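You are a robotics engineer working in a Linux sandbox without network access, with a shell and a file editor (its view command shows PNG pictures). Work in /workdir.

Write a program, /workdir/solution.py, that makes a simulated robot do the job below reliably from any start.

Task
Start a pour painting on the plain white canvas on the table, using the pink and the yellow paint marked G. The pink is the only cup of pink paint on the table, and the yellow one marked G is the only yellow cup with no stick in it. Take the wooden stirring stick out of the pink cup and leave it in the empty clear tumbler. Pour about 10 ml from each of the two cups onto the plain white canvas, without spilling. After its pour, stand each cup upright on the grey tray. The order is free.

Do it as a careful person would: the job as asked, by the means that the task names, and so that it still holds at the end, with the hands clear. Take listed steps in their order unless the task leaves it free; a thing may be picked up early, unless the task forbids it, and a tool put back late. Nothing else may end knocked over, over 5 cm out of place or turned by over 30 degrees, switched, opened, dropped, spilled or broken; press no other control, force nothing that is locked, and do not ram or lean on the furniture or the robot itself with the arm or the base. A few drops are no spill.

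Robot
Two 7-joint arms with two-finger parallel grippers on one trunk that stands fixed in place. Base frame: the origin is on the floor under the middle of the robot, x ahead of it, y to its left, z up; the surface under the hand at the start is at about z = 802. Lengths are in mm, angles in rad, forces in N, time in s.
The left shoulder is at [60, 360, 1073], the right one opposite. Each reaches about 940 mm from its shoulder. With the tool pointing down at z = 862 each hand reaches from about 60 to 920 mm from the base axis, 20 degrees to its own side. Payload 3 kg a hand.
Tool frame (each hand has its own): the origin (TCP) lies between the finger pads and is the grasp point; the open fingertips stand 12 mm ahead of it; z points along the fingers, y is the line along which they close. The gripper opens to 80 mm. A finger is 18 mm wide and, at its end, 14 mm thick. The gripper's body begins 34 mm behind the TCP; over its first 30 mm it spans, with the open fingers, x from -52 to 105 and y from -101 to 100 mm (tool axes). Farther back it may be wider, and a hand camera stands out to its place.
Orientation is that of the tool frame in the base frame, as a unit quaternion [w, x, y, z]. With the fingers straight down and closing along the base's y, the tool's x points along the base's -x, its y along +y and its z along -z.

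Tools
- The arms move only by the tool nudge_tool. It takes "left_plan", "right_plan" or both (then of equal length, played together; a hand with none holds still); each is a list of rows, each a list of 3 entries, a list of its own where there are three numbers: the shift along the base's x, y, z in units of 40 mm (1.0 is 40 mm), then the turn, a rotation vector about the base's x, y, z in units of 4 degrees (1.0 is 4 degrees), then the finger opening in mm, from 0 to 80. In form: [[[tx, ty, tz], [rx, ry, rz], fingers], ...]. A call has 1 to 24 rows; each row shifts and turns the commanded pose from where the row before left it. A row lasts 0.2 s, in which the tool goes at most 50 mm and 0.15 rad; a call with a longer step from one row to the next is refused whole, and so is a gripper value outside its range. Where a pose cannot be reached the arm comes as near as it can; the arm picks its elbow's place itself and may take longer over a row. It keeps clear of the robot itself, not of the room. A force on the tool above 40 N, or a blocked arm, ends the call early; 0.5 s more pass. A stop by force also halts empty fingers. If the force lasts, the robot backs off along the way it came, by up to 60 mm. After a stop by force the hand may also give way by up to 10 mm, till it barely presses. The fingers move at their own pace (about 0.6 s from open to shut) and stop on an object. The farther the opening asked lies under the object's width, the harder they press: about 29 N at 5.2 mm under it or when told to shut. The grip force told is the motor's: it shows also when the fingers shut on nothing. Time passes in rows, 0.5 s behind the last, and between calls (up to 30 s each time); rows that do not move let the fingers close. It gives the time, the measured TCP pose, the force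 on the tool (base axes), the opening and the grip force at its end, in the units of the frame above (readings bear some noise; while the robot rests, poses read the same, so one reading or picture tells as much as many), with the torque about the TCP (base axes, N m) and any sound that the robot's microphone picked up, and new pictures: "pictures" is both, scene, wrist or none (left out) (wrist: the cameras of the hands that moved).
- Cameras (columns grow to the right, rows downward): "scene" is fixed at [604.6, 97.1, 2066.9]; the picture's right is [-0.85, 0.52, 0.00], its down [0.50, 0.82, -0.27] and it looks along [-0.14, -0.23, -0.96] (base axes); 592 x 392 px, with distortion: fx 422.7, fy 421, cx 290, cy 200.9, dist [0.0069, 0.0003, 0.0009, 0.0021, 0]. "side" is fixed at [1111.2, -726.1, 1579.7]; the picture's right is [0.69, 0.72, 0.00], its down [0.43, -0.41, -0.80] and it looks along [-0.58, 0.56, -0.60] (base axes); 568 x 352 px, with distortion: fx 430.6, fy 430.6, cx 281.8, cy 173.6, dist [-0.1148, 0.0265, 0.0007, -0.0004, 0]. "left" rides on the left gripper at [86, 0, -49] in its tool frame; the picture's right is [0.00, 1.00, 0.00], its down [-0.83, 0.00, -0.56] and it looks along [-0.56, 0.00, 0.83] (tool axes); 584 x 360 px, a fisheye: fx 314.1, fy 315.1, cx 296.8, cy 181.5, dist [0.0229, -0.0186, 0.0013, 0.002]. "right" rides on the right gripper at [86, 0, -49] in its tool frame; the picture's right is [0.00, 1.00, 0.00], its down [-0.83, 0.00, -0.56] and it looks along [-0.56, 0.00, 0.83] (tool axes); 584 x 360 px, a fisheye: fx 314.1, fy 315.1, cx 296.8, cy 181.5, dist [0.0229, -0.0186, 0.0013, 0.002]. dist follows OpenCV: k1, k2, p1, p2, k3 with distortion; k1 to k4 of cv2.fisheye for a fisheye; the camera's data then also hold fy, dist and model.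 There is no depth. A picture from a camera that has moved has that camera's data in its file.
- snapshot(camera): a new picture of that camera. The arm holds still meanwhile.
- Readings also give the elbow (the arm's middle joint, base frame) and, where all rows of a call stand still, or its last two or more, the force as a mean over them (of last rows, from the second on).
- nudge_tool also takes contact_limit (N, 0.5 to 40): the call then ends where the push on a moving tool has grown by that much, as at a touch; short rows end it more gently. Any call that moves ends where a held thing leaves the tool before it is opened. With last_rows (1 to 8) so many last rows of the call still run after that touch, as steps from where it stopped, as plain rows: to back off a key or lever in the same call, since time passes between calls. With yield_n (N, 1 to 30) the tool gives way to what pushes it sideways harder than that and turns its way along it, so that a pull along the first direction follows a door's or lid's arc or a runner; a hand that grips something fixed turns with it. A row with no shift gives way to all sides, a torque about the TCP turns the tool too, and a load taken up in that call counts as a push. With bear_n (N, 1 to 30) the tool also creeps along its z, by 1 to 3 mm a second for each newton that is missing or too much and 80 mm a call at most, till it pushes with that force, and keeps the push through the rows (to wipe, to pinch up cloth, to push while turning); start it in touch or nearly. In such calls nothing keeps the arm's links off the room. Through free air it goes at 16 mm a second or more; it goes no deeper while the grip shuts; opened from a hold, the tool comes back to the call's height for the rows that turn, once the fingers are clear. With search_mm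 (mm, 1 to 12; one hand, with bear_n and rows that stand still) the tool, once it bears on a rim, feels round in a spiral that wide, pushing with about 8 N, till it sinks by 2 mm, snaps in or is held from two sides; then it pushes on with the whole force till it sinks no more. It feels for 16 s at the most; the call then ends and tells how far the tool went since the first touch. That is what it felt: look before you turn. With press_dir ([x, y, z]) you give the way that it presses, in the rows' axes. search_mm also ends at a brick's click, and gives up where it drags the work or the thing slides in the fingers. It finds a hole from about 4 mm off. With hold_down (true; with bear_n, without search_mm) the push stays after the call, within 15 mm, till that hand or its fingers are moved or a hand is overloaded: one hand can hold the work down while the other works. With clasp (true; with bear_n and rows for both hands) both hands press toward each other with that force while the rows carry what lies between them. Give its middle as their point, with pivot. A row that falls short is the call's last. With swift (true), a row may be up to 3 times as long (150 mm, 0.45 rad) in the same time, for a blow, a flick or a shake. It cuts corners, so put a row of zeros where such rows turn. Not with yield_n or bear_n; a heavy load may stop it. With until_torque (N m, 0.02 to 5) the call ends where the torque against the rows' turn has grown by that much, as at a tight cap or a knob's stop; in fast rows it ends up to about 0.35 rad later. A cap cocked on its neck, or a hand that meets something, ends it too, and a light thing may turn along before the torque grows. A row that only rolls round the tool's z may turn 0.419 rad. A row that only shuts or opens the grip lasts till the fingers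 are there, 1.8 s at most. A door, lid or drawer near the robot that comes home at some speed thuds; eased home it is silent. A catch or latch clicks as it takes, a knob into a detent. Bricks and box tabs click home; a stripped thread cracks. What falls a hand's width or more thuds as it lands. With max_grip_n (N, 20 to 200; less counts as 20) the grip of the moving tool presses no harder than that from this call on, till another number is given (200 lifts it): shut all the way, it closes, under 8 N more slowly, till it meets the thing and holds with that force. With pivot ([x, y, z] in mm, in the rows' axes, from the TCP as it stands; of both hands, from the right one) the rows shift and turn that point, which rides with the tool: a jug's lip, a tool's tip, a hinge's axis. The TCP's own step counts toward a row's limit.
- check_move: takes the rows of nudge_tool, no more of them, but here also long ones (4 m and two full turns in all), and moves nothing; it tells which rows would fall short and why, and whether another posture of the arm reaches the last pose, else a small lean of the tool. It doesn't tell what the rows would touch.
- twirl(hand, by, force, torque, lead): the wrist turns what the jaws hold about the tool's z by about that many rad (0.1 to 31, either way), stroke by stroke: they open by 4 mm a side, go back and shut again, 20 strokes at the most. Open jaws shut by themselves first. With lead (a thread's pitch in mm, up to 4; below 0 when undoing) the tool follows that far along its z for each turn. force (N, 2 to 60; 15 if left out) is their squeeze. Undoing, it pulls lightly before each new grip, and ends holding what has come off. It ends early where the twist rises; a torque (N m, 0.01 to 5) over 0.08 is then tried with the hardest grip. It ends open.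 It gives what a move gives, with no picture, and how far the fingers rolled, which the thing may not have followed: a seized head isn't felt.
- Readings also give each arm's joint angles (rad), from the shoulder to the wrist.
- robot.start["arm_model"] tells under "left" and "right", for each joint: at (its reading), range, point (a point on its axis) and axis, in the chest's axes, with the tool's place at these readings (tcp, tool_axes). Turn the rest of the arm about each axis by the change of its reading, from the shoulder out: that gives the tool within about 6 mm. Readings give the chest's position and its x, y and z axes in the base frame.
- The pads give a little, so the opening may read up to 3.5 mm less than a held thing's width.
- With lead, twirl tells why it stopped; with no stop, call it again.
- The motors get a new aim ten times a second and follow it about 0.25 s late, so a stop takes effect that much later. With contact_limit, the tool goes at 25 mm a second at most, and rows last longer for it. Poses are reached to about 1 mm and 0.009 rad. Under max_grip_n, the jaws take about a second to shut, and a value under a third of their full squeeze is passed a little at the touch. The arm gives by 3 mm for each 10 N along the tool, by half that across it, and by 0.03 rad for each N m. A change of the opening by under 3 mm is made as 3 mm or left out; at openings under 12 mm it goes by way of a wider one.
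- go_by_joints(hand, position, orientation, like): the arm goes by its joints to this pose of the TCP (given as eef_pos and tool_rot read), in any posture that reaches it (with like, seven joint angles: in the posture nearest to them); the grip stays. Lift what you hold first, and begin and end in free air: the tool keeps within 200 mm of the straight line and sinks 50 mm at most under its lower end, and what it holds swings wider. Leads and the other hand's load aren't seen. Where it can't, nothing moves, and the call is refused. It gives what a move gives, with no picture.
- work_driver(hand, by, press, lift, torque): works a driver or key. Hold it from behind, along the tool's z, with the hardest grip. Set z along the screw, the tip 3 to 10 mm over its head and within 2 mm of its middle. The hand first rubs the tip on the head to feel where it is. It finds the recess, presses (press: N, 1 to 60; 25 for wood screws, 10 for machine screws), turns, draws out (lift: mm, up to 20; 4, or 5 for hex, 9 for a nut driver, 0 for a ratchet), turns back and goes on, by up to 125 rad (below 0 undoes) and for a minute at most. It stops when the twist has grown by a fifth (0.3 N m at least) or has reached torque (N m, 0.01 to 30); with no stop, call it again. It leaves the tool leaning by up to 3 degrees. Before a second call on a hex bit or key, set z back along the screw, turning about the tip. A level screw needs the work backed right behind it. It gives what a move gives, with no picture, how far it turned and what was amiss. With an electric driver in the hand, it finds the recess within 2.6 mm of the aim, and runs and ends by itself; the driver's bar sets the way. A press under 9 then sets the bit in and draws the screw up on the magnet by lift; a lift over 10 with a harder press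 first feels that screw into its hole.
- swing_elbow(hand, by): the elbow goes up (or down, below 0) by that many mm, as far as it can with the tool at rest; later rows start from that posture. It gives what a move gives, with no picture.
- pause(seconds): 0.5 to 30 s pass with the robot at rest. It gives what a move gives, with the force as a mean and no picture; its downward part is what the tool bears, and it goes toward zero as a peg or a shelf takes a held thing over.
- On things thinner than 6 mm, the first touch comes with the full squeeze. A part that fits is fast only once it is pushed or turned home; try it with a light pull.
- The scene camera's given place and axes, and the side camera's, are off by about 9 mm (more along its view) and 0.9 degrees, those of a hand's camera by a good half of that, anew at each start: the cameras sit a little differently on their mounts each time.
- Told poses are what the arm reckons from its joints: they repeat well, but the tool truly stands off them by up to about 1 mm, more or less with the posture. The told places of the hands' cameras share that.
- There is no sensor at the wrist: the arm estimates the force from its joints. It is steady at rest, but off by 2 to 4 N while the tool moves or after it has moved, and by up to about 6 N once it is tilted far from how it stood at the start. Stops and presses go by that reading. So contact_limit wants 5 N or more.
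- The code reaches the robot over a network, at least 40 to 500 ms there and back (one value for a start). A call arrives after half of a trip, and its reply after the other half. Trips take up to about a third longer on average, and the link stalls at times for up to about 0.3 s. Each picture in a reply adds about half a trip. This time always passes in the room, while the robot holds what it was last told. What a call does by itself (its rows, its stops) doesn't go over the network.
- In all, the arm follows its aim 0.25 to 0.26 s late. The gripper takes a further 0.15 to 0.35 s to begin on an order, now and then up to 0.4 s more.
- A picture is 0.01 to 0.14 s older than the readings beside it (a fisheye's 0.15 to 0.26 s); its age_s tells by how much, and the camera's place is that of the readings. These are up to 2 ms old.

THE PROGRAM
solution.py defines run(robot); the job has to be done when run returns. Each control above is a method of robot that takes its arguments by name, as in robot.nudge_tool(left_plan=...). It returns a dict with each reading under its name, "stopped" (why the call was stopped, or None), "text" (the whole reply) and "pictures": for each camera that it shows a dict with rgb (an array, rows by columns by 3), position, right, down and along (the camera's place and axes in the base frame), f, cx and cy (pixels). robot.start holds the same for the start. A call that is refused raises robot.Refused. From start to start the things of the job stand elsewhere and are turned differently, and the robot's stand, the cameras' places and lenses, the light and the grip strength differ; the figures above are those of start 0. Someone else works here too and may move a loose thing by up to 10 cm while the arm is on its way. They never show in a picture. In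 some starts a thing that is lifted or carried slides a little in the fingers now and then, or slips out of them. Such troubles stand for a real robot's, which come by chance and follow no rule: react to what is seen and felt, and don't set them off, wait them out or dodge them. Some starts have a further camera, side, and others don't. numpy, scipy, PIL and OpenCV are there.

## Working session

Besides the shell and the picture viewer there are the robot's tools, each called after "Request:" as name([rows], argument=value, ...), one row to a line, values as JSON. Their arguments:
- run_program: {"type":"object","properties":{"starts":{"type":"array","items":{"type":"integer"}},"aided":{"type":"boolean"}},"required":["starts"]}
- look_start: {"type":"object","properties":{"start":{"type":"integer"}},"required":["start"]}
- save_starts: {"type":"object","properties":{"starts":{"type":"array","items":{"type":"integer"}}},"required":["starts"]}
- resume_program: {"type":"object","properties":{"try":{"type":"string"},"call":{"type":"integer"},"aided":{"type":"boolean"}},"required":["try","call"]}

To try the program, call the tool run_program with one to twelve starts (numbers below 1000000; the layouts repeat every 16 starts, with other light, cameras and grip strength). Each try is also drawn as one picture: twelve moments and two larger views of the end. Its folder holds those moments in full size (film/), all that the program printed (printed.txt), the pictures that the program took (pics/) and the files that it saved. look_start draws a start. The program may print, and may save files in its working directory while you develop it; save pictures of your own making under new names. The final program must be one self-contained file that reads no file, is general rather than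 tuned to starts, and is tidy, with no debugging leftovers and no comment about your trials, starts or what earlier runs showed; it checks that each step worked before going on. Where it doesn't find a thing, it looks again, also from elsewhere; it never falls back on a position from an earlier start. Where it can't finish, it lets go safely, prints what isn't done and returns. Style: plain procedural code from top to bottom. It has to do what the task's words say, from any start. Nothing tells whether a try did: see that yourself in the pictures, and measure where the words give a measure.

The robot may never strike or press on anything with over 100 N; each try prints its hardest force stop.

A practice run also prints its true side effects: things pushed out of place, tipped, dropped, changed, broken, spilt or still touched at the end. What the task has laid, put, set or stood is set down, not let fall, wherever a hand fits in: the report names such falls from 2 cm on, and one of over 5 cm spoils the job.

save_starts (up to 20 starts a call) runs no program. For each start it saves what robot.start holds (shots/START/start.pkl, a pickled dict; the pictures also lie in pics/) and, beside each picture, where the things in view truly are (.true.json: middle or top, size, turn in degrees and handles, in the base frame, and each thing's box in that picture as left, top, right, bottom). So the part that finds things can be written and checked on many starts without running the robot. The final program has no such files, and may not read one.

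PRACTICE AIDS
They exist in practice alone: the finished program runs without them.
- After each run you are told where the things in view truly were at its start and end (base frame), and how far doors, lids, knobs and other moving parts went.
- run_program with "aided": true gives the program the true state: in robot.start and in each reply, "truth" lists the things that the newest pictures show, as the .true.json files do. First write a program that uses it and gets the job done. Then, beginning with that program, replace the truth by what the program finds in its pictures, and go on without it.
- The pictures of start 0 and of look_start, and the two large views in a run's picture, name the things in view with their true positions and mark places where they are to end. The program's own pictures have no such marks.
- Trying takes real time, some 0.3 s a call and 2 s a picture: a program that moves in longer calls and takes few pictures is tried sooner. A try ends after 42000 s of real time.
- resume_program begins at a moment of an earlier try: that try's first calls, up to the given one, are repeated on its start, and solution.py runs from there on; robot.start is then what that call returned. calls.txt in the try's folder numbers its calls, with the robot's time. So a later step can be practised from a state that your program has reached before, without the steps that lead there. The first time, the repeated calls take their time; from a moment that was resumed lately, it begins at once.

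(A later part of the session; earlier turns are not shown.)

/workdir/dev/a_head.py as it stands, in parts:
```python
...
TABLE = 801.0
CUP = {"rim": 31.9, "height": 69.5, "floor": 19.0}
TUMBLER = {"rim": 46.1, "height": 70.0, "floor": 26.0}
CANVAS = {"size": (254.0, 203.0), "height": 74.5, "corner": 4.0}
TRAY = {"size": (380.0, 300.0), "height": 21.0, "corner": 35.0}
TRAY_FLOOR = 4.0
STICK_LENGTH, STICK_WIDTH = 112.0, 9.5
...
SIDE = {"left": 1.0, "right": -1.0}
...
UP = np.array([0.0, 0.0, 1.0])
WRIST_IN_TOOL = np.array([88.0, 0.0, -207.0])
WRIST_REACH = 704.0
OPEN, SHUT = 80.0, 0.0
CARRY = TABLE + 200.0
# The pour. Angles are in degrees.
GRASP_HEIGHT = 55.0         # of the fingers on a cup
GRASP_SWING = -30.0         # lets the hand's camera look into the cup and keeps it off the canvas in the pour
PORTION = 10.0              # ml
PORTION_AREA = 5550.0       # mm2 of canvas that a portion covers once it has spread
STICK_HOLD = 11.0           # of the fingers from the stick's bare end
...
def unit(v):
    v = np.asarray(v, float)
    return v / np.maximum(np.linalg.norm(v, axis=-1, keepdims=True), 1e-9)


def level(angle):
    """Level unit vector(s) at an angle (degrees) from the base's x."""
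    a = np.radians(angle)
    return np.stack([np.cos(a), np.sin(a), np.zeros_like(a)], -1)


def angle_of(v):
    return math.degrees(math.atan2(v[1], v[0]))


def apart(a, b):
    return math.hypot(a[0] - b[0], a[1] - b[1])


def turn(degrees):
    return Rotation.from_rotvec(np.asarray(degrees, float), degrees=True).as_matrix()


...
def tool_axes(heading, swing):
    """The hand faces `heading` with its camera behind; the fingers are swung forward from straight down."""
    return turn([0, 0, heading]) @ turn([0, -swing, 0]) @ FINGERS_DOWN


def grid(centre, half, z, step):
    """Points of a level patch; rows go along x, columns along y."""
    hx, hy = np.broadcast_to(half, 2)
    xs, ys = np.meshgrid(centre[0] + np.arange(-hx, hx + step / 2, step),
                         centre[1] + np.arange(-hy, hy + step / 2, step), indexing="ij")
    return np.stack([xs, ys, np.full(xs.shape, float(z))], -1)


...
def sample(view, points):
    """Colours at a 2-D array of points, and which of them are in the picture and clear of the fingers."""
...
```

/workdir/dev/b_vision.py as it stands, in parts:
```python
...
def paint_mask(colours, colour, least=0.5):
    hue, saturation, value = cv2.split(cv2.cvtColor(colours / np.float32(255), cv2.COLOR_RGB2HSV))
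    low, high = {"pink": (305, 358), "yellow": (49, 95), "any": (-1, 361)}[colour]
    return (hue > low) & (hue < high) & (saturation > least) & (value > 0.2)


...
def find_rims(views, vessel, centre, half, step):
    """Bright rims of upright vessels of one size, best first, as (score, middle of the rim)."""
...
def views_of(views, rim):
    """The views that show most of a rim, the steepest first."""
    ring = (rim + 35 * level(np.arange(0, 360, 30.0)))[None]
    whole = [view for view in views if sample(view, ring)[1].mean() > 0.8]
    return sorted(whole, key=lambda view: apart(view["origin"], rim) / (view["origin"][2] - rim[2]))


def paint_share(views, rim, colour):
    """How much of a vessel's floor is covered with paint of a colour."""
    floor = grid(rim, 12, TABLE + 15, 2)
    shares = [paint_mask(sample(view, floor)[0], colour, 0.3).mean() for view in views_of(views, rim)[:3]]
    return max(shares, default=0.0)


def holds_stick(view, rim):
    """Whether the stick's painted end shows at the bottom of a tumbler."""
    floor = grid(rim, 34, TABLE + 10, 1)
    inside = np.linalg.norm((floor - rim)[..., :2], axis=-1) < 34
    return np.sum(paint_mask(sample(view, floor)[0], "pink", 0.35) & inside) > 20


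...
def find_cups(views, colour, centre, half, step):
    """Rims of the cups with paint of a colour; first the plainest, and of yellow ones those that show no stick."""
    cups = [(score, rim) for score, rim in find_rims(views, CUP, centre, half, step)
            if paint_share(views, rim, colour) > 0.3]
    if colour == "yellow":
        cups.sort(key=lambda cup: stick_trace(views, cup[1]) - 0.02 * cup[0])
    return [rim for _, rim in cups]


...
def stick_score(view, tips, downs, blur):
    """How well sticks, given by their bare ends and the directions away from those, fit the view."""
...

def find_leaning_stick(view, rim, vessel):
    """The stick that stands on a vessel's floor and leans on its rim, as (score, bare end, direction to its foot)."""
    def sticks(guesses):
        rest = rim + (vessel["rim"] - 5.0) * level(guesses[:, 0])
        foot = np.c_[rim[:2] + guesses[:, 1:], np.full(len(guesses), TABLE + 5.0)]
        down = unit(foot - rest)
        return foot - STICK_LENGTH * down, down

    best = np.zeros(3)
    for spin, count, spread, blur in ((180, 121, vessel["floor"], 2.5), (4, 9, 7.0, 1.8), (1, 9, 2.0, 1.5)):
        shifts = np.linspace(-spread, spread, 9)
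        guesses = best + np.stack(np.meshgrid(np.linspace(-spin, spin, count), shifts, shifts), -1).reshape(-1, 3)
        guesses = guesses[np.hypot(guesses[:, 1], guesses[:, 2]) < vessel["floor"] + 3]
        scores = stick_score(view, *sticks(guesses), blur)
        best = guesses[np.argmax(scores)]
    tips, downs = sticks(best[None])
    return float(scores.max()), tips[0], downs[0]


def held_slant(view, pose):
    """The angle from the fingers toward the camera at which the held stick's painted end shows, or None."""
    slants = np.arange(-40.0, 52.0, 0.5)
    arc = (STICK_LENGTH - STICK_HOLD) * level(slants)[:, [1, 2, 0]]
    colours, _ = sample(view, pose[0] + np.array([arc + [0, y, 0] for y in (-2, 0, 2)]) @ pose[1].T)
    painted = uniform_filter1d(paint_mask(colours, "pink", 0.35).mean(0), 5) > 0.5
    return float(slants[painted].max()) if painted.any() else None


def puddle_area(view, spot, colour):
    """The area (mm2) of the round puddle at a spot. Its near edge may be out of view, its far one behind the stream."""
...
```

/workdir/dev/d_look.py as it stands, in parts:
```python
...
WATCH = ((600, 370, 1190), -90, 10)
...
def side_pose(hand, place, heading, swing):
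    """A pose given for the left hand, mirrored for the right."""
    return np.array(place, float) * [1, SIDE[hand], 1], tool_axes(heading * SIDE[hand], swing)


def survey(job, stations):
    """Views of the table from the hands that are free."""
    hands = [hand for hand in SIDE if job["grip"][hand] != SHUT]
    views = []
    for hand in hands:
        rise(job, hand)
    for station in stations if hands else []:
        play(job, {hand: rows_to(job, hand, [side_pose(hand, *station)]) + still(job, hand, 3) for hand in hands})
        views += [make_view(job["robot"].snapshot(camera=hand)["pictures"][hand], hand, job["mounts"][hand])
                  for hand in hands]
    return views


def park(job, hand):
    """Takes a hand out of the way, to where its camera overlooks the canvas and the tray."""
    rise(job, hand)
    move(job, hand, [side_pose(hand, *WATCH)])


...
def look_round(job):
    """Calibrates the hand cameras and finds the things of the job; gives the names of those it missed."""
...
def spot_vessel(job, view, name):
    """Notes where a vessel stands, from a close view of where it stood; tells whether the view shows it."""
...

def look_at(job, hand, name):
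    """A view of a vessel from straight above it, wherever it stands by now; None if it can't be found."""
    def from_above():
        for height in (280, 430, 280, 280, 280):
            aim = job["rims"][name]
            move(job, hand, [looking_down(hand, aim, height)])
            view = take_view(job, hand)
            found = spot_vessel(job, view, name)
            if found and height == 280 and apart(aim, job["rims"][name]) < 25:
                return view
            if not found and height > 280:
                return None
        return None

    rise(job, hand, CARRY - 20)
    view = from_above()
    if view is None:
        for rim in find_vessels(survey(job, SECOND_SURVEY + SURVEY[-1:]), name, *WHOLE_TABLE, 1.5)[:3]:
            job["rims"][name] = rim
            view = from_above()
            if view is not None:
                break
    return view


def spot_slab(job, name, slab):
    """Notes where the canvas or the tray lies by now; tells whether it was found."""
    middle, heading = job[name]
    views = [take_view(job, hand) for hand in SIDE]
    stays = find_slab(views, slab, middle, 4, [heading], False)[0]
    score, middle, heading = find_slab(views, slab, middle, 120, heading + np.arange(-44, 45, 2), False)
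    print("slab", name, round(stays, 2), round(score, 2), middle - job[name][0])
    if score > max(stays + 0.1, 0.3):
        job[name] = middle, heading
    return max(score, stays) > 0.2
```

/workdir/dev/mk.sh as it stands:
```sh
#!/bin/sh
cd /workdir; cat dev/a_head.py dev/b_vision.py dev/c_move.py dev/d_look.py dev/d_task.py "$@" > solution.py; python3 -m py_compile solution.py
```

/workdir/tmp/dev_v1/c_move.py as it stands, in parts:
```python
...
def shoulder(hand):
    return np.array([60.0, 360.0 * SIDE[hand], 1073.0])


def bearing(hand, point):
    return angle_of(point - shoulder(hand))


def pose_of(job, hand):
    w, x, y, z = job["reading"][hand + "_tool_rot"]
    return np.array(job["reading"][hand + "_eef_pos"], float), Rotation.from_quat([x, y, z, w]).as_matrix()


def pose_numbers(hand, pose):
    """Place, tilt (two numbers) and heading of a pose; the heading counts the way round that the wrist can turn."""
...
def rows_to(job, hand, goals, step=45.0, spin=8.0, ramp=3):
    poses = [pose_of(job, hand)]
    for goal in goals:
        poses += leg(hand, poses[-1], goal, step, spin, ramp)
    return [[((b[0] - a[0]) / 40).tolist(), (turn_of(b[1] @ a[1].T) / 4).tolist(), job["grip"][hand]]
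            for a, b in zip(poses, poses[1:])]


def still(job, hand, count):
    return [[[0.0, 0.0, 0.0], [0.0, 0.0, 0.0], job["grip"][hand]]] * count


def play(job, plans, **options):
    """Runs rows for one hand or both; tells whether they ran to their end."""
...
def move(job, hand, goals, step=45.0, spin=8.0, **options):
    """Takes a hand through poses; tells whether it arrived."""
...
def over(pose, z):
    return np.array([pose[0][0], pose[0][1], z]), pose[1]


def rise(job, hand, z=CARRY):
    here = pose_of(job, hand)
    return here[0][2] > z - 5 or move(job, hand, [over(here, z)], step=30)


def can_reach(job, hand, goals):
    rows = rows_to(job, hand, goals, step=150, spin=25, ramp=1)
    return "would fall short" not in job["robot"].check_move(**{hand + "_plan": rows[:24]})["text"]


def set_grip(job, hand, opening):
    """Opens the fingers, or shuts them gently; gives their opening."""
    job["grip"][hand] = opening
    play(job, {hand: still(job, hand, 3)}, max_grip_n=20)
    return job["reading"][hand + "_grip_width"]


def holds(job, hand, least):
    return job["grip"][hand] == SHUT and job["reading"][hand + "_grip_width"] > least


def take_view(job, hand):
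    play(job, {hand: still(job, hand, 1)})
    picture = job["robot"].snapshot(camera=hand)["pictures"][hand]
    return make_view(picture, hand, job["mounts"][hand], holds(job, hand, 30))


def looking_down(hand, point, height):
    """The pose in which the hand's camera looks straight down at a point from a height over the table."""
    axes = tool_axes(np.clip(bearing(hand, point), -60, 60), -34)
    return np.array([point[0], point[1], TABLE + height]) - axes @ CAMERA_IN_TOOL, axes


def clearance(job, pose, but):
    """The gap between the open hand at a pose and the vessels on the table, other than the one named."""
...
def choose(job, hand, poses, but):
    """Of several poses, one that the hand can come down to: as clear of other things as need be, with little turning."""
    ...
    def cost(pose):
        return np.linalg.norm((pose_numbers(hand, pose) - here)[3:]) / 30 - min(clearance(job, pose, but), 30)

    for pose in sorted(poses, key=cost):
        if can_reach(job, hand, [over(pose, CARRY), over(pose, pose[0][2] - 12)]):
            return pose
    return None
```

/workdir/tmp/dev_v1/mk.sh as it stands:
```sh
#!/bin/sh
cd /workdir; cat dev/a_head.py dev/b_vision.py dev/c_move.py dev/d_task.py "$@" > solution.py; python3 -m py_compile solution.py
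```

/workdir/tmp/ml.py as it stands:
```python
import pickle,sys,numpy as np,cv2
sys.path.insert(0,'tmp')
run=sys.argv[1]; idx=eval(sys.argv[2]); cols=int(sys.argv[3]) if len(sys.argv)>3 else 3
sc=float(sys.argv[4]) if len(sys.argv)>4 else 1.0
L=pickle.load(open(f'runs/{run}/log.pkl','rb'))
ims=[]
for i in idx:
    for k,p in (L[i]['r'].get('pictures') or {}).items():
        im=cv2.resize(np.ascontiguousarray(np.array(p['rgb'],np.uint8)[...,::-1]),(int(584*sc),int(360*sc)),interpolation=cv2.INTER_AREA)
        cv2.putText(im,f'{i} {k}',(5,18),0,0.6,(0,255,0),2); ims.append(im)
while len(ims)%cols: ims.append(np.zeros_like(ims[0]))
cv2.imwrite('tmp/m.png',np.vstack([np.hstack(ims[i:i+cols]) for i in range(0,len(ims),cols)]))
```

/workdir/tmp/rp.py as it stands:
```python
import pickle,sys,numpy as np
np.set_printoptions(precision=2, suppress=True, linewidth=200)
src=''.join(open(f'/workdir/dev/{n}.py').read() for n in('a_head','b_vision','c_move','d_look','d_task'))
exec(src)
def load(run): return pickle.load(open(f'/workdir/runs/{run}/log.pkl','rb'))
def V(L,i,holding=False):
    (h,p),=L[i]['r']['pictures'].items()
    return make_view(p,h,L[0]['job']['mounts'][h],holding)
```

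View /workdir/runs/013_start9/film.png

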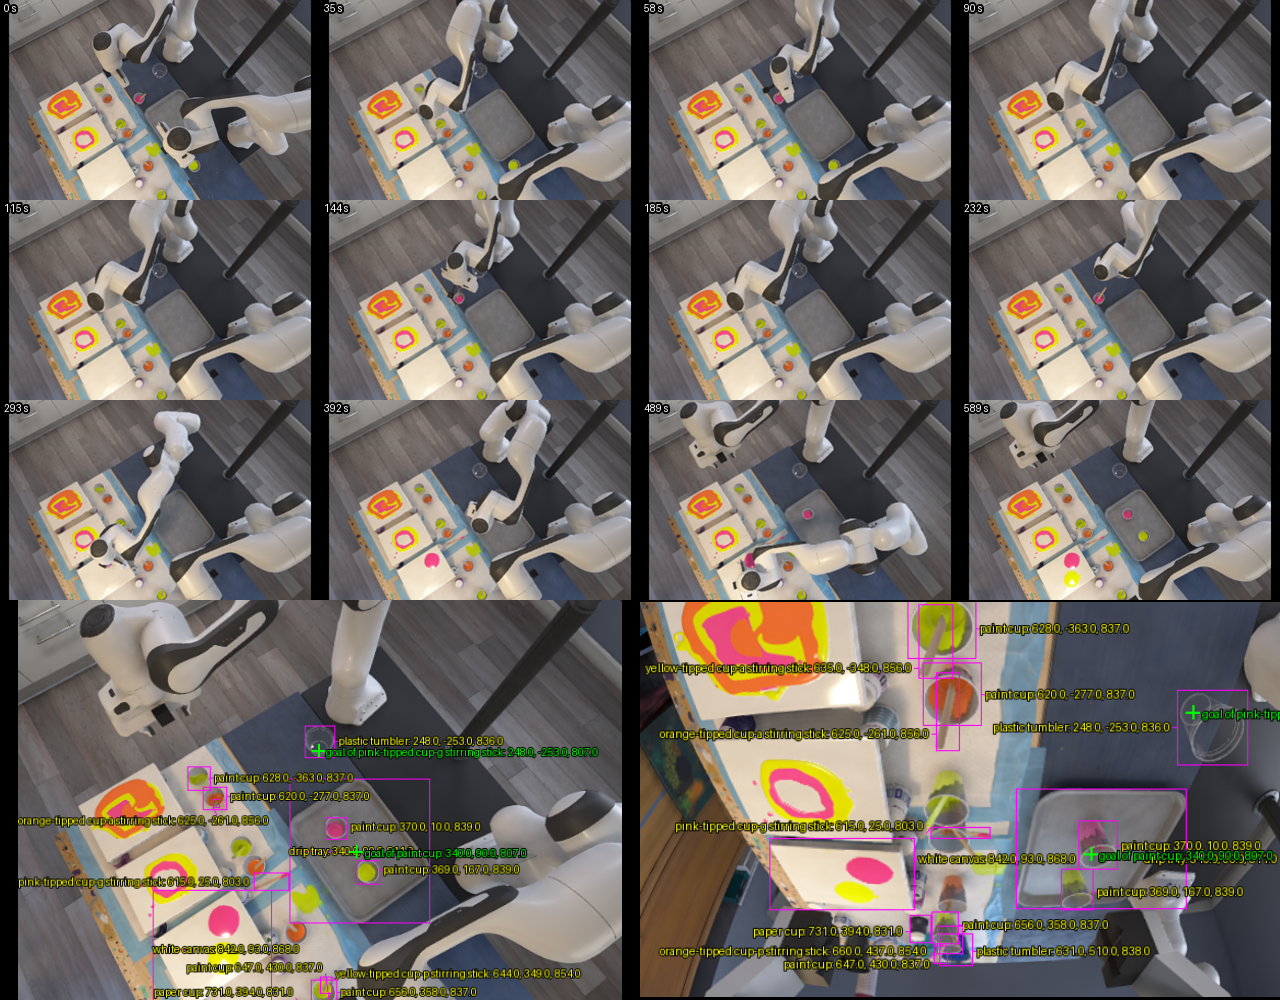

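```bash
cd /workdir && cp -r dev tmp/dev_v2 && cat > tmp/sub.py <<'EOF'
def sub(path,a,b):
    s=open(path).read(); assert s.count(a)==1,(path,a,s.count(a)); open(path,'w').write(s.replace(a,b))
EOF
python3 - <<'EOF'
exec(open('tmp/sub.py').read())
sub('dev/a_head.py','''WRIST_IN_TOOL = np.array([88.0, 0.0, -207.0])
WRIST_REACH = 704.0
''','''WRIST_BACK, WRIST_ASIDE = 207.0, 88.0
WRIST_NEAREST, WRIST_FARTHEST = 240.0, 704.0
''')
sub('dev/c_move.py','''def pose_of(job, hand):''','''def wrist_of(hand, pose):
    """About where the wrist is at a pose, from the shoulder."""
    place, fingers = pose[0], pose[1][:, 2]
    outward = level(bearing(hand, place))
    return place - WRIST_BACK * fingers - WRIST_ASIDE * unit(outward - (outward @ fingers) * fingers) - shoulder(hand)


def pose_of(job, hand):''')
sub('dev/c_move.py','''        return np.linalg.norm((pose_numbers(hand, pose) - here)[3:]) / 30 - min(clearance(job, pose, but), 30)

    for pose in sorted(poses, key=cost):
        if can_reach(job, hand, [over(pose, CARRY), over(pose, pose[0][2] - 12)]):
''','''        turning = np.linalg.norm((pose_numbers(hand, pose) - here)[3:])
        cramp = max(WRIST_NEAREST - np.linalg.norm(wrist_of(hand, pose)), 0.0)
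        return turning / 30 + cramp / 3 - min(clearance(job, pose, but), 30)

    for pose in sorted(poses, key=cost)[:25]:
        if can_reach(job, hand, [over(pose, CARRY), over(pose, pose[0][2] - 8)]):
''')
sub('dev/c_move.py','''def holds(job, hand, least):
    return job["grip"][hand] == SHUT and job["reading"][hand + "_grip_width"] > least
''','''def holds(job, hand, least=1.0):
    return job["grip"][hand] == SHUT and job["reading"][hand + "_grip_width"] > least


def open_if_empty(job, hand):
    """Lets fingers that hold nothing open during the next move."""
    if not holds(job, hand):
        job["grip"][hand] = OPEN
''')
sub('dev/d_look.py','''    rise(job, hand)
    move(job, hand, [side_pose(hand, *WATCH)])''','''    station = side_pose(hand, *WATCH)
    if not holds(job, hand) and np.linalg.norm(pose_of(job, hand)[0] - station[0]) > 20:
        rise_to_turn(job, hand)
        move(job, hand, [station])''')
sub('dev/c_move.py','''def can_reach(''','''def rise_to_turn(job, hand):
    """Near its shoulder a hand can turn freely only higher up."""
    return rise(job, hand, CARRY + 100 * (apart(pose_of(job, hand)[0], shoulder(hand)) < 300))


def can_reach(''')
sub('dev/d_look.py','''    hands = [hand for hand in SIDE if job["grip"][hand] != SHUT]
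    views = []
    for hand in hands:
        rise(job, hand)
''','''    hands = [hand for hand in SIDE if not holds(job, hand, 30)]
    views = []
    for hand in hands:
        rise_to_turn(job, hand)
''')
sub('dev/d_look.py','''            move(job, hand, [looking_down(hand, aim, height)])
''','''            past_stick = 60 * holds(job, hand) * level(bearing(hand, aim) + 90)
            move(job, hand, [looking_down(hand, aim + past_stick, height)])
''')
sub('dev/d_look.py','''    rise(job, hand, CARRY - 20)
''','''    rise_to_turn(job, hand)
    open_if_empty(job, hand)
''')
sub('dev/d_look.py','''def look_at(job''','''def still_there(job, view, name, within):
    """Whether a view from close by, which may show only part of a vessel, has its rim where it was."""
    rim = job["rims"][name]
    found = find_rims([view], TUMBLER if name == "tumbler" else CUP, rim, 80, 0.75)
    print("still", name, [(round(s, 2), round(apart(rim, r), 1)) for s, r in found[:2]])
    return bool(found) and apart(rim, found[0][1]) < within


def look_at(job''')
sub('dev/d_look.py','''    views = [take_view(job, hand) for hand in SIDE]
''','''    views = []
    for hand in SIDE:
        park(job, hand)
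        views.append(take_view(job, hand))
''')
sub('dev/b_vision.py','''def held_slant(''','''def find_lying_stick(view, centre, half):
    """The stick with a pink end that lies on the table, as (score, bare end, direction to the pink end)."""
    def sticks(guesses):
        down = level(guesses[:, 0])
        return np.c_[guesses[:, 1:], np.full(len(guesses), TABLE + 2.0)] - (STICK_LENGTH - 12) * down, down

    patch = grid(centre, half, TABLE + 2, 1)
    colours, seen = sample(view, patch)
    _, _, stats, middles = cv2.connectedComponentsWithStats((paint_mask(colours, "pink", 0.4) & seen).astype(np.uint8))
    found = (0.0, None, None)
    for column, row in middles[(stats[:, cv2.CC_STAT_AREA] > 60) & (stats[:, cv2.CC_STAT_AREA] < 400)]:
        best = np.r_[0.0, patch[round(row), round(column), :2]]
        for spin, count, spread, blur in ((180, 181, 6.0, 2.5), (2, 9, 4.0, 1.8), (0.5, 5, 1.0, 1.5)):
            guesses = best + trials(spin, count, spread)
            scores = stick_score(view, *sticks(guesses), blur)
            best = guesses[np.argmax(scores)]
        if scores.max() > found[0]:
            tips, downs = sticks(best[None])
            found = (float(scores.max()), tips[0], downs[0])
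    return found


def held_slant(''')
sub('dev/b_vision.py','''        shifts = np.linspace(-spread, spread, 9)
        guesses = best + np.stack(np.meshgrid(np.linspace(-spin, spin, count), shifts, shifts), -1).reshape(-1, 3)
''','''        guesses = best + trials(spin, count, spread)
''')
sub('dev/b_vision.py','''def find_leaning_stick(''','''def trials(spin, count, spread):
    """Changes of an angle and of a level place, in all combinations."""
    shifts = np.linspace(-spread, spread, 9)
    return np.stack(np.meshgrid(np.linspace(-spin, spin, count), shifts, shifts), -1).reshape(-1, 3)


def find_leaning_stick(''')
import re
s=open('dev/b_vision.py').read().replace('trials(','variations('); open('dev/b_vision.py','w').write(s)
EOF
cat > dev/d_task.py <<'EOF'


# ---------------------------------------------------------------- taking and leaving

def close_on(job, hand, least, most):
    """Shuts the fingers; keeps them shut if what they meet has the right width."""
    job["taken"][hand] = pose_of(job, hand)
    opening = job["grip"][hand]
    if least < set_grip(job, hand, SHUT) < most:
        return True
    set_grip(job, hand, opening)
    return False


def set_down(job, hand, goal, beyond):
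    """Lowers the held thing to a pose, or beyond it till it touches, and lets go; tells whether it did."""
    if not move(job, hand, [over(goal, goal[0][2] + 22)], step=20):
        return False
    for _ in range(3):
        move(job, hand, [over(goal, goal[0][2] - beyond)], step=2, contact_limit=6)
        print("down at", pose_of(job, hand)[0] - goal[0], job["reading"][hand + "_wrist_force"])
        if pose_of(job, hand)[0][2] < goal[0][2] + 4:
            break
    set_grip(job, hand, OPEN if holds(job, hand, 30) else 30.0)
    move(job, hand, [over(goal, goal[0][2] + 60)], step=12)
    return True


def put_back(job, hand):
    """Returns what a hand still holds to where it was taken from."""
    if holds(job, hand):
        goal = job["taken"][hand]
        if rise(job, hand) and move(job, hand, [over(goal, CARRY)], step=25, spin=6):
            set_down(job, hand, goal, 2)


# ---------------------------------------------------------------- the stick

def take_leaning_stick(job, hand):
    """One try at taking the stick out of the pink cup; gives its slant in the fingers, or None."""
    def grasp_from(view):
        score, tip, down = find_leaning_stick(view, job["rims"]["pink"], CUP)
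        print("stick", round(score, 2), tip, down)
        job["stick in cup"] = score > 0.3
        return (tip + STICK_HOLD * down, tool_axes(angle_of(-down), 0)), down

    view = look_at(job, hand, "pink")
    if view is None:
        return None
    aim, _ = grasp_from(view)
    if not (job["stick in cup"] and move(job, hand, [over(aim, CARRY), over(aim, aim[0][2] + 50)])):
        return None
    view = take_view(job, hand)
    if not spot_vessel(job, view, "pink"):
        return None
    grasp, down = grasp_from(view)
    if not job["stick in cup"] or apart(aim[0], grasp[0]) > 12:
        return None
    job["grip"][hand] = 36.0
    if (move(job, hand, [over(grasp, grasp[0][2] + 30)]) and move(job, hand, [grasp], step=5, contact_limit=8)
            and close_on(job, hand, 1, 14)):
        return math.degrees(math.acos(-down[2]))
    return None


def take_lying_stick(job, hand):
    """One try at picking the stick up from the table; gives its slant in the fingers, or None."""
    pink, tumbler = job["rims"]["pink"], job["rims"]["tumbler"]
    for aim in ((job["taken"].get(hand, [pink])[0] + tumbler) / 2, tumbler, pink):
        move(job, hand, [looking_down(hand, aim, 400)])
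        score, tip, down = find_lying_stick(take_view(job, hand), aim, 280)
        if score > 0.3:
            break
    else:
        return None
    aim = tip + STICK_LENGTH / 2 * down
    move(job, hand, [looking_down(hand, aim, 240)])
    score, tip, down = find_lying_stick(take_view(job, hand), aim, 160)
    print("lying", score, tip, down)
    if score < 0.3:
        return None
    hold = (tip + STICK_HOLD * down) * [1, 1, 0]
    grasp = choose(job, hand, [(hold + (TABLE + 13) * UP, tool_axes(angle_of(way * down), way * swing))
                               for way, swing in ((1, 0), (1, 15), (-1, 15))], None)
    if grasp is None or clearance(job, grasp, None) < 0:
        return None
    job["grip"][hand] = 30.0
    if not (rise_to_turn(job, hand) and move(job, hand, [over(grasp, CARRY), over(grasp, TABLE + 110)])
            and move(job, hand, [over(grasp, grasp[0][2] + 10)], step=5, contact_limit=8)):
        return None
    move(job, hand, [over(grasp, grasp[0][2] - 5)], step=1, contact_limit=6)
    along = grasp[1].T @ down
    return math.degrees(math.atan2(along[0], along[2])) if close_on(job, hand, 1, 14) else None


def standing_pose(job, heading, swing, slant):
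    """The pose that has the held stick's foot on the tumbler's floor, or as near as the hand gets over the rim."""
    rim = job["rims"]["tumbler"]
    stick = (STICK_LENGTH - STICK_HOLD) * tool_axes(heading, swing - slant)[:, 2]
    place = rim * [1, 1, 0] + (TABLE + 5) * UP + 17 * unit(stick * [1, 1, 0]) - stick
    return over((place, tool_axes(heading, swing)), max(place[2], rim[2] + 20))


def leave_stick(job, hand, slant):
    """One try at standing the held stick in the tumbler."""
    rim = job["rims"]["tumbler"]
    swings = {float(np.clip(slant - lean, -42, 36)) for lean in (26, 15, 4)}
    ways = [(bearing(hand, rim) + heading, swing) for heading in range(-90, 200, 15) for swing in sorted(swings)]
    poses = [standing_pose(job, *way, slant) for way in ways]
    goal = choose(job, hand, poses, "tumbler")
    if goal is None or not move(job, hand, [over(goal, CARRY)], step=30) or not holds(job, hand):
        return
    view = take_view(job, hand)
    print("slant", slant, held_slant(view, pose_of(job, hand)), pose_numbers(hand, goal))
    way = next(way for way, pose in zip(ways, poses) if pose is goal)
    goal = standing_pose(job, *way, held_slant(view, pose_of(job, hand)) or slant)
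    if (still_there(job, view, "tumbler", 8) and move(job, hand, [over(goal, CARRY - 15)])
            and move(job, hand, [over(goal, goal[0][2] + 22)], step=15) and holds(job, hand)
            and still_there(job, take_view(job, hand), "tumbler", 12)):
        set_down(job, hand, goal, 0)
    elif holds(job, hand):
        look_at(job, hand, "tumbler")


def move_stick(job, hand):
    """Gets the stick into the tumbler; tells whether it is seen there."""
    for tries_left in range(4, -1, -1):
        view = look_at(job, hand, "tumbler")
        if view is None or holds(job, hand):
            break
        if holds_stick(view, job["rims"]["tumbler"]):
            job["stick in cup"] = False
            return True
        slant = take_leaning_stick(job, hand) if tries_left else None
        if tries_left and not job["stick in cup"]:
            slant = take_lying_stick(job, hand)
        for _ in range(3):
            if slant is not None and rise(job, hand) and holds(job, hand):
                leave_stick(job, hand, slant)
        put_back(job, hand)
    return False


# ---------------------------------------------------------------- the cups

def upright_poses(hand, foot):
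    """The ways to hold a cup that stands on a point."""
    return [(foot + GRASP_HEIGHT * UP, tool_axes(bearing(hand, foot) + heading, GRASP_SWING))
            for heading in range(-105, 196, 15)]


def take_cup(job, hand, colour):
    """One try at picking a cup up."""
    if look_at(job, hand, colour) is None:
        return False
    rim = job["rims"][colour]
    grasp = choose(job, hand, upright_poses(hand, rim - CUP["height"] * UP), colour)
    if grasp is None or not move(job, hand, [over(grasp, CARRY - 20), over(grasp, rim[2] + 45)]):
        return False
    if not spot_vessel(job, take_view(job, hand), colour) or apart(rim, job["rims"][colour]) > 10:
        return False
    grasp = job["rims"][colour] + (GRASP_HEIGHT - CUP["height"]) * UP, grasp[1]
    print("grasp", pose_numbers(hand, grasp), round(clearance(job, grasp, colour)))
    if (move(job, hand, [over(grasp, rim[2] + 22)]) and move(job, hand, [grasp], step=5, contact_limit=8)
            and still_there(job, take_view(job, hand), colour, 8) and close_on(job, hand, 42, 66)):
        take_view(job, hand)
        move(job, hand, [over(grasp, CARRY)], step=20)
    return holds(job, hand, 30)


def pouring_pose(hand, spot, tilt, height=80.0):
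    """The pose that holds the cup's lip over a spot, or as near to it as the arm reaches at that tilt."""
    heading = bearing(hand, spot)
    axes = tool_axes(heading, GRASP_SWING + tilt)
    lip = axes @ tool_axes(0, GRASP_SWING).T @ [-CUP["rim"], 0, CUP["height"] - GRASP_HEIGHT - 5]
    camera_edge = axes @ [105, 0, -34]
    place = spot - lip * [1, 1, 0] + max(height, 21 - camera_edge[2]) * UP
    wrist = wrist_of(hand, (place, axes))
    too_far = math.hypot(wrist[0], wrist[1]) - math.sqrt(WRIST_FARTHEST ** 2 - wrist[2] ** 2)
    return place - max(too_far, 0.0) * level(heading), axes


def pouring_spot(job, colour):
    """Each colour has its own side of the canvas; the one with the longer way lies nearer to the robot."""
    middle, heading = job["canvas"]
    along = level(heading) * (1 if level(heading)[0] > 0 else -1)
    return middle + along * (-66 if colour == job["farther"] else -15) + np.cross(UP, along) * job["side"][colour] * 43


def dip(job, hand, spot, tilt, seconds):
    """Tips the cup for a while and back in one call, so that no delay can lengthen the flow."""
    there = rows_to(job, hand, [pouring_pose(hand, spot, tilt)], spin=7.5, ramp=1)
    back = [[[-n for n in shift], [-n for n in spin], grip] for shift, spin, grip in reversed(there)]
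    return play(job, {hand: there + still(job, hand, round(seconds / 0.2)) + back})


def poured(job, hand, spot, colour):
    """The ml of a colour on the canvas, once its puddle has spread. A wider puddle is also a little deeper."""
    job["reading"] = job["robot"].pause(seconds=2.5)
    return PORTION * (puddle_area(take_view(job, hand), spot, colour) / PORTION_AREA) ** 1.25


def pour(job, hand, colour):
    """Pours in small dips, each a little steeper, till the puddle holds a portion."""
    spot = pouring_spot(job, colour)
    high = CARRY + 15 - spot[2]
    before = pouring_pose(hand, spot - 220 * level(bearing(hand, spot)), 0, high)
    ready = (move(job, hand, [before], step=30, spin=6) and holds(job, hand, 30)
             and move(job, hand, [pouring_pose(hand, spot, 30, high)], step=22, spin=4)
             and spot_slab(job, "canvas", CANVAS))
    spot = pouring_spot(job, colour)
    tilt = 57.0
    while ready and holds(job, hand, 30) and job["poured"][colour] < PORTION - 0.5 and tilt < 93:
        seconds = float(np.clip(1.35 * (PORTION - job["poured"][colour]) - 0.4, 0.4, 2.8))
        ready = (move(job, hand, [pouring_pose(hand, spot, min(tilt - 18, 64))], step=15, spin=4)
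                 and dip(job, hand, spot, tilt, seconds))
        job["poured"][colour] = poured(job, hand, spot, colour)
        print(colour, round(tilt, 1), round(seconds, 1), round(job["poured"][colour], 2))
        tilt += 3.0 if job["poured"][colour] < 0.01 else 1.5
    if holds(job, hand, 30) and apart(pose_of(job, hand)[0], spot) < 150:
        move(job, hand, [pouring_pose(hand, spot, 30, high), before], step=22, spin=5)


def tray_spot(job, colour):
    middle, heading = job["tray"]
    across = max((level(heading + 90 * quarter) for quarter in range(4)), key=lambda way: way[1])
    return middle * [1, 1, 0] + 80 * job["side"][colour] * across + 30 * np.cross(across, UP) + (TABLE + TRAY_FLOOR) * UP


def stand_cup(job, hand, colour):
    """One try at standing the held cup on the tray."""
    foot = tray_spot(job, colour)
    goal = choose(job, hand, upright_poses(hand, foot), colour)
    if (goal is not None and rise(job, hand) and move(job, hand, [over(goal, CARRY)], step=30, spin=6)
            and move(job, hand, [over(goal, goal[0][2] + 85)], step=20) and spot_slab(job, "tray", TRAY)
            and apart(foot, tray_spot(job, colour)) < 10 and holds(job, hand, 30) and set_down(job, hand, goal, 8)):
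        job["rims"][colour] = foot * [1, 1, 0] + (TABLE + CUP["height"]) * UP


def on_tray(job, hand, colour):
    """Looks whether a cup stands upright on the tray."""
    middle, heading = job["tray"]
    if look_at(job, hand, colour) is None:
        return False
    offset = (job["rims"][colour] - middle) @ turn([0, 0, heading])
    return bool(np.all(np.abs(offset[:2]) < np.array(TRAY["size"]) / 2 - 40))


def use_cup(job, hand, colour):
    """Takes a cup, pours from it and stands it on the tray; tells whether it is seen there."""
    for _ in range(4):
        if holds(job, hand) or not take_cup(job, hand, colour):
            continue
        if job["poured"][colour] < PORTION - 1.5:
            pour(job, hand, colour)
        for _ in range(3):
            if holds(job, hand, 30):
                stand_cup(job, hand, colour)
        put_back(job, hand)
        if not holds(job, hand) and on_tray(job, hand, colour) and job["poured"][colour] > PORTION - 1.5:
            return True
    return not holds(job, hand) and on_tray(job, hand, colour)


# ---------------------------------------------------------------- the job

def work(job):
    missed = look_round(job)
    if missed:
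        print("Not found:", ", ".join(missed))
        return
    rims = job["rims"]
    hands = {colour: "left" if rims[colour][1] > 0 else "right" for colour in COLOURS}
    job["side"] = dict(zip(sorted(COLOURS, key=lambda colour: rims[colour][1]), (-1, 1)))
    job["farther"] = max(COLOURS, key=lambda colour: apart(job["canvas"][0], shoulder(hands[colour])))
    stick_hand, idle_hand = sorted(SIDE, key=lambda hand: apart(rims["pink"] + rims["tumbler"], 2 * shoulder(hand)))

    park(job, idle_hand)
    job["placed"]["stick"] = move_stick(job, stick_hand)
    for colour in COLOURS:
        if stick_hand != hands[colour]:
            park(job, stick_hand)
        if colour != "pink" or not job["stick in cup"]:
            job["placed"][colour] = use_cup(job, hands[colour], colour)
        park(job, hands[colour])
    if not job["placed"]["stick"] and not job["stick in cup"]:
        # A fallen stick is easier to get at once the cup is out of the way.
        job["placed"]["stick"] = move_stick(job, stick_hand)


def run(robot):
    job = {"robot": robot, "reading": robot.start, "grip": dict.fromkeys(SIDE, OPEN), "taken": {},
           "mounts": dict.fromkeys(SIDE, np.zeros(6)), "rims": {}, "clutter": [],
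           "stick in cup": True, "poured": dict.fromkeys(COLOURS, 0.0), "placed": {}}
    try:
        work(job)
    except robot.Refused as refusal:
        print("The robot refused a call:", refusal)
    for hand in SIDE:
        put_back(job, hand)
        park(job, hand)

    if not job["placed"].get("stick"):
        print("Not done: the stick is not in the tumbler.")
    for colour in COLOURS:
        if abs(job["poured"][colour] - PORTION) > 2:
            print(f"Not done: {job['poured'][colour]:.0f} ml of {colour} are on the canvas, not {PORTION:.0f}.")
        if not job["placed"].get(colour):
            print(f"Not done: the {colour} cup does not stand on the tray.")
EOF
python3 - <<'EOF'
exec(open('/workdir/tmp/sub.py').read())
sub('/workdir/dev/a_head.py','GRASP_HEIGHT = 55.0 ','COLOURS = ("pink", "yellow")\nGRASP_HEIGHT = 55.0 ')
EOF
sh dev/mk.sh dev/z_log.py
cat > tmp/t1.py <<'EOF'
exec(open('tmp/rp.py').read())
for run in ('009_start0','009_start3'):
    L=load(run)
    for i,e in enumerate(L):
        if e['call']=='snapshot' and e['where'].startswith('take_view<take_cup') and L[i+1]['where'].startswith('set_grip'):
            v=V(L,i); print(run,i,still_there(e,v,'pink' if v['hand']=='right' else 'yellow',8))
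        if e['call']=='snapshot' and e['where'].startswith('take_view<leave_stick'):
            v=V(L,i); print(run,i,still_there(e,v,'tumbler',8))
L=load('013_start9')
import time
for i,e in enumerate(L):
    if i>240 and e['call']=='snapshot' and 'from_above' in e['where']:
        v=V(L,i); t=time.time(); print(i,v['origin'],find_lying_stick(v,v['origin'],280),round(time.time()-t,2))
EOF
python3 tmp/t1.py
```

```text
still tumbler [(0.57, 0.7)]
009_start0 31 True
still tumbler [(0.63, 1.3)]
009_start0 36 True
still yellow [(0.23, 1.1)]
009_start0 82 True
still tumbler [(0.54, 0.7)]
009_start3 31 True
still tumbler [(0.68, 1.3)]
009_start3 36 True
still pink []
009_start3 54 False
still yellow [(0.24, 0.4)]
009_start3 131 True
245 [ 246.91 -254.03 1076.26] (0.0, None, None) 0.02
248 [ 457.46 -171.64 1076.16] (0.0, None, None) 0.02
261 [ 246.42 -252.93 1076.07] (0.0, None, None) 0.02
264 [ 456.77 -172.23 1075.67] (0.0, None, None) 0.02
277 [ 246.24 -253.03 1075.96] (0.0, None, None) 0.02
280 [ 457.35 -172.14 1076.26] (0.0, None, None) 0.02
364 [ 369.5    10.94 1076.36] (0.0, None, None) 0.02
369 [ 422.37  329.18 1083.32] (0.0, None, None) 0.01
463 [ 372.63  166.   1083.79] (0.0, None, None) 0.02
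```

```bash
cd /workdir && python3 - <<'EOF'
exec(open('tmp/sub.py').read())
sub('dev/b_vision.py','''    floor = grid(rim, 12, TABLE + 15, 2)
    shares = [paint_mask(sample(view, floor)[0], colour, 0.3).mean() for view in views_of(views, rim)[:3]]
    return max(shares, default=0.0)''','''    floor = grid(rim, 12, TABLE + 15, 2)
    return max((paint_mask(sample(view, floor)[0], colour, 0.3).mean() for view in views), default=0.0)''')
sub('dev/b_vision.py','if paint_share(views, rim, colour) > 0.3]','if paint_share(views_of(views, rim)[:3], rim, colour) > 0.3]')
sub('dev/d_task.py','''and still_there(job, take_view(job, hand), colour, 8) and close_on''','''and paint_share([take_view(job, hand)], rim, colour) > 0.5 and close_on''')
sub('dev/d_look.py','''def still_there(job, view, name, within):
    """Whether a view from close by, which may show only part of a vessel, has its rim where it was."""
    rim = job["rims"][name]
    found = find_rims([view], TUMBLER if name == "tumbler" else CUP, rim, 80, 0.75)
    print("still", name, [(round(s, 2), round(apart(rim, r), 1)) for s, r in found[:2]])
    return bool(found) and apart(rim, found[0][1]) < within
''','''def tumbler_stays(job, view):
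    """Whether a view from close by, which may show only part of the tumbler, has its rim where it was."""
    rim = job["rims"]["tumbler"]
    found = find_rims([view], TUMBLER, rim, 80, 0.75)
    print("still", [(round(s, 2), round(apart(rim, r), 1)) for s, r in found[:2]])
    return bool(found) and apart(rim, found[0][1]) < 8
''')
sub('dev/d_task.py','still_there(job, view, "tumbler", 8)','tumbler_stays(job, view)')
sub('dev/d_task.py','still_there(job, take_view(job, hand), "tumbler", 12)','tumbler_stays(job, take_view(job, hand))')
EOF
cat > tmp/t1.py <<'EOF'
exec(open('tmp/rp.py').read())
for run in ('009_start0','009_start3'):
    L=load(run)
    for i,e in enumerate(L):
        if e['call']=='snapshot' and e['where'].startswith('take_view<take_cup') and L[i+1]['where'].startswith('set_grip'):
            v=V(L,i); c='pink' if v['hand']=='right' else 'yellow'; print(run,i,[round(paint_share([v],e['rims'][c]+[d,0,0],c),2) for d in (-30,-15,0,15,30)])
EOF
python3 tmp/t1.py; python3 tmp/ml.py 009_start3 "[54,57,131]" 3
```

```text
009_start0 82 [np.float64(0.0), np.float64(0.5), np.float64(1.0), np.float64(1.0), np.float64(1.0)]
009_start3 54 [np.float64(0.07), np.float64(0.6), np.float64(0.99), np.float64(1.0), np.float64(1.0)]
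009_start3 131 [np.float64(0.14), np.float64(0.69), np.float64(1.0), np.float64(1.0), np.float64(1.0)]
```

View /workdir/tmp/m.png

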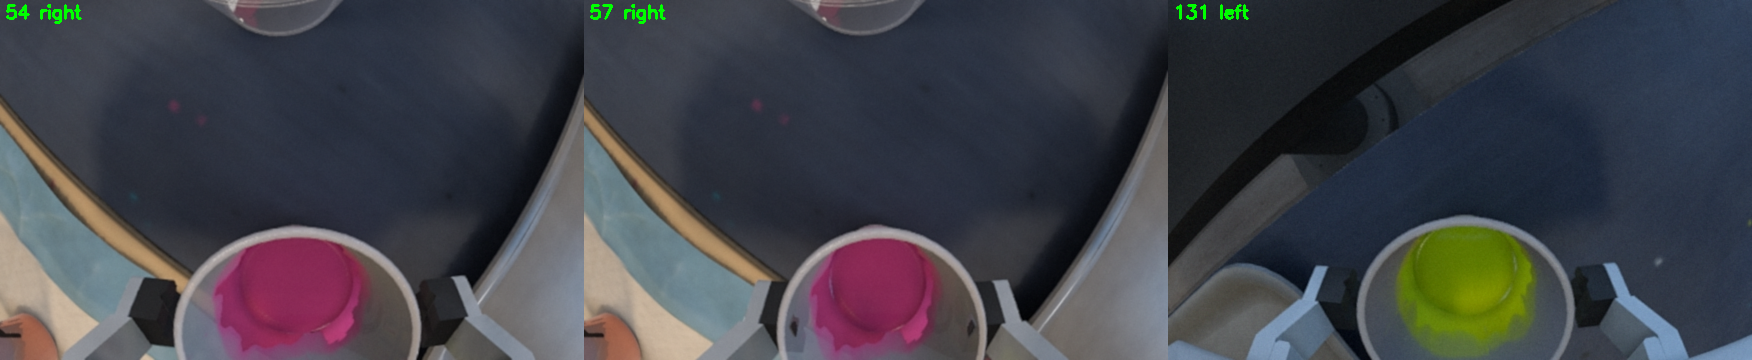

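```bash
cd /workdir && sh dev/mk.sh dev/z_log.py && cat > tmp/sum.sh <<'EOF'
#!/bin/bash
for d in /workdir/runs/$1*; do echo "== $(basename $d)"; grep -v " 0.0$" $d/out.txt | cut -c1-150 | tr '\n' ';' | sed 's/;\(pink\|yellow\)/|/g; s/  */ /g'; echo; tail -5 $d/printed.txt; done
EOF
chmod +x tmp/sum.sh; python3 -m pyflakes solution.py 2>&1 | head
```

```text
python3.13: No module named pyflakes
```

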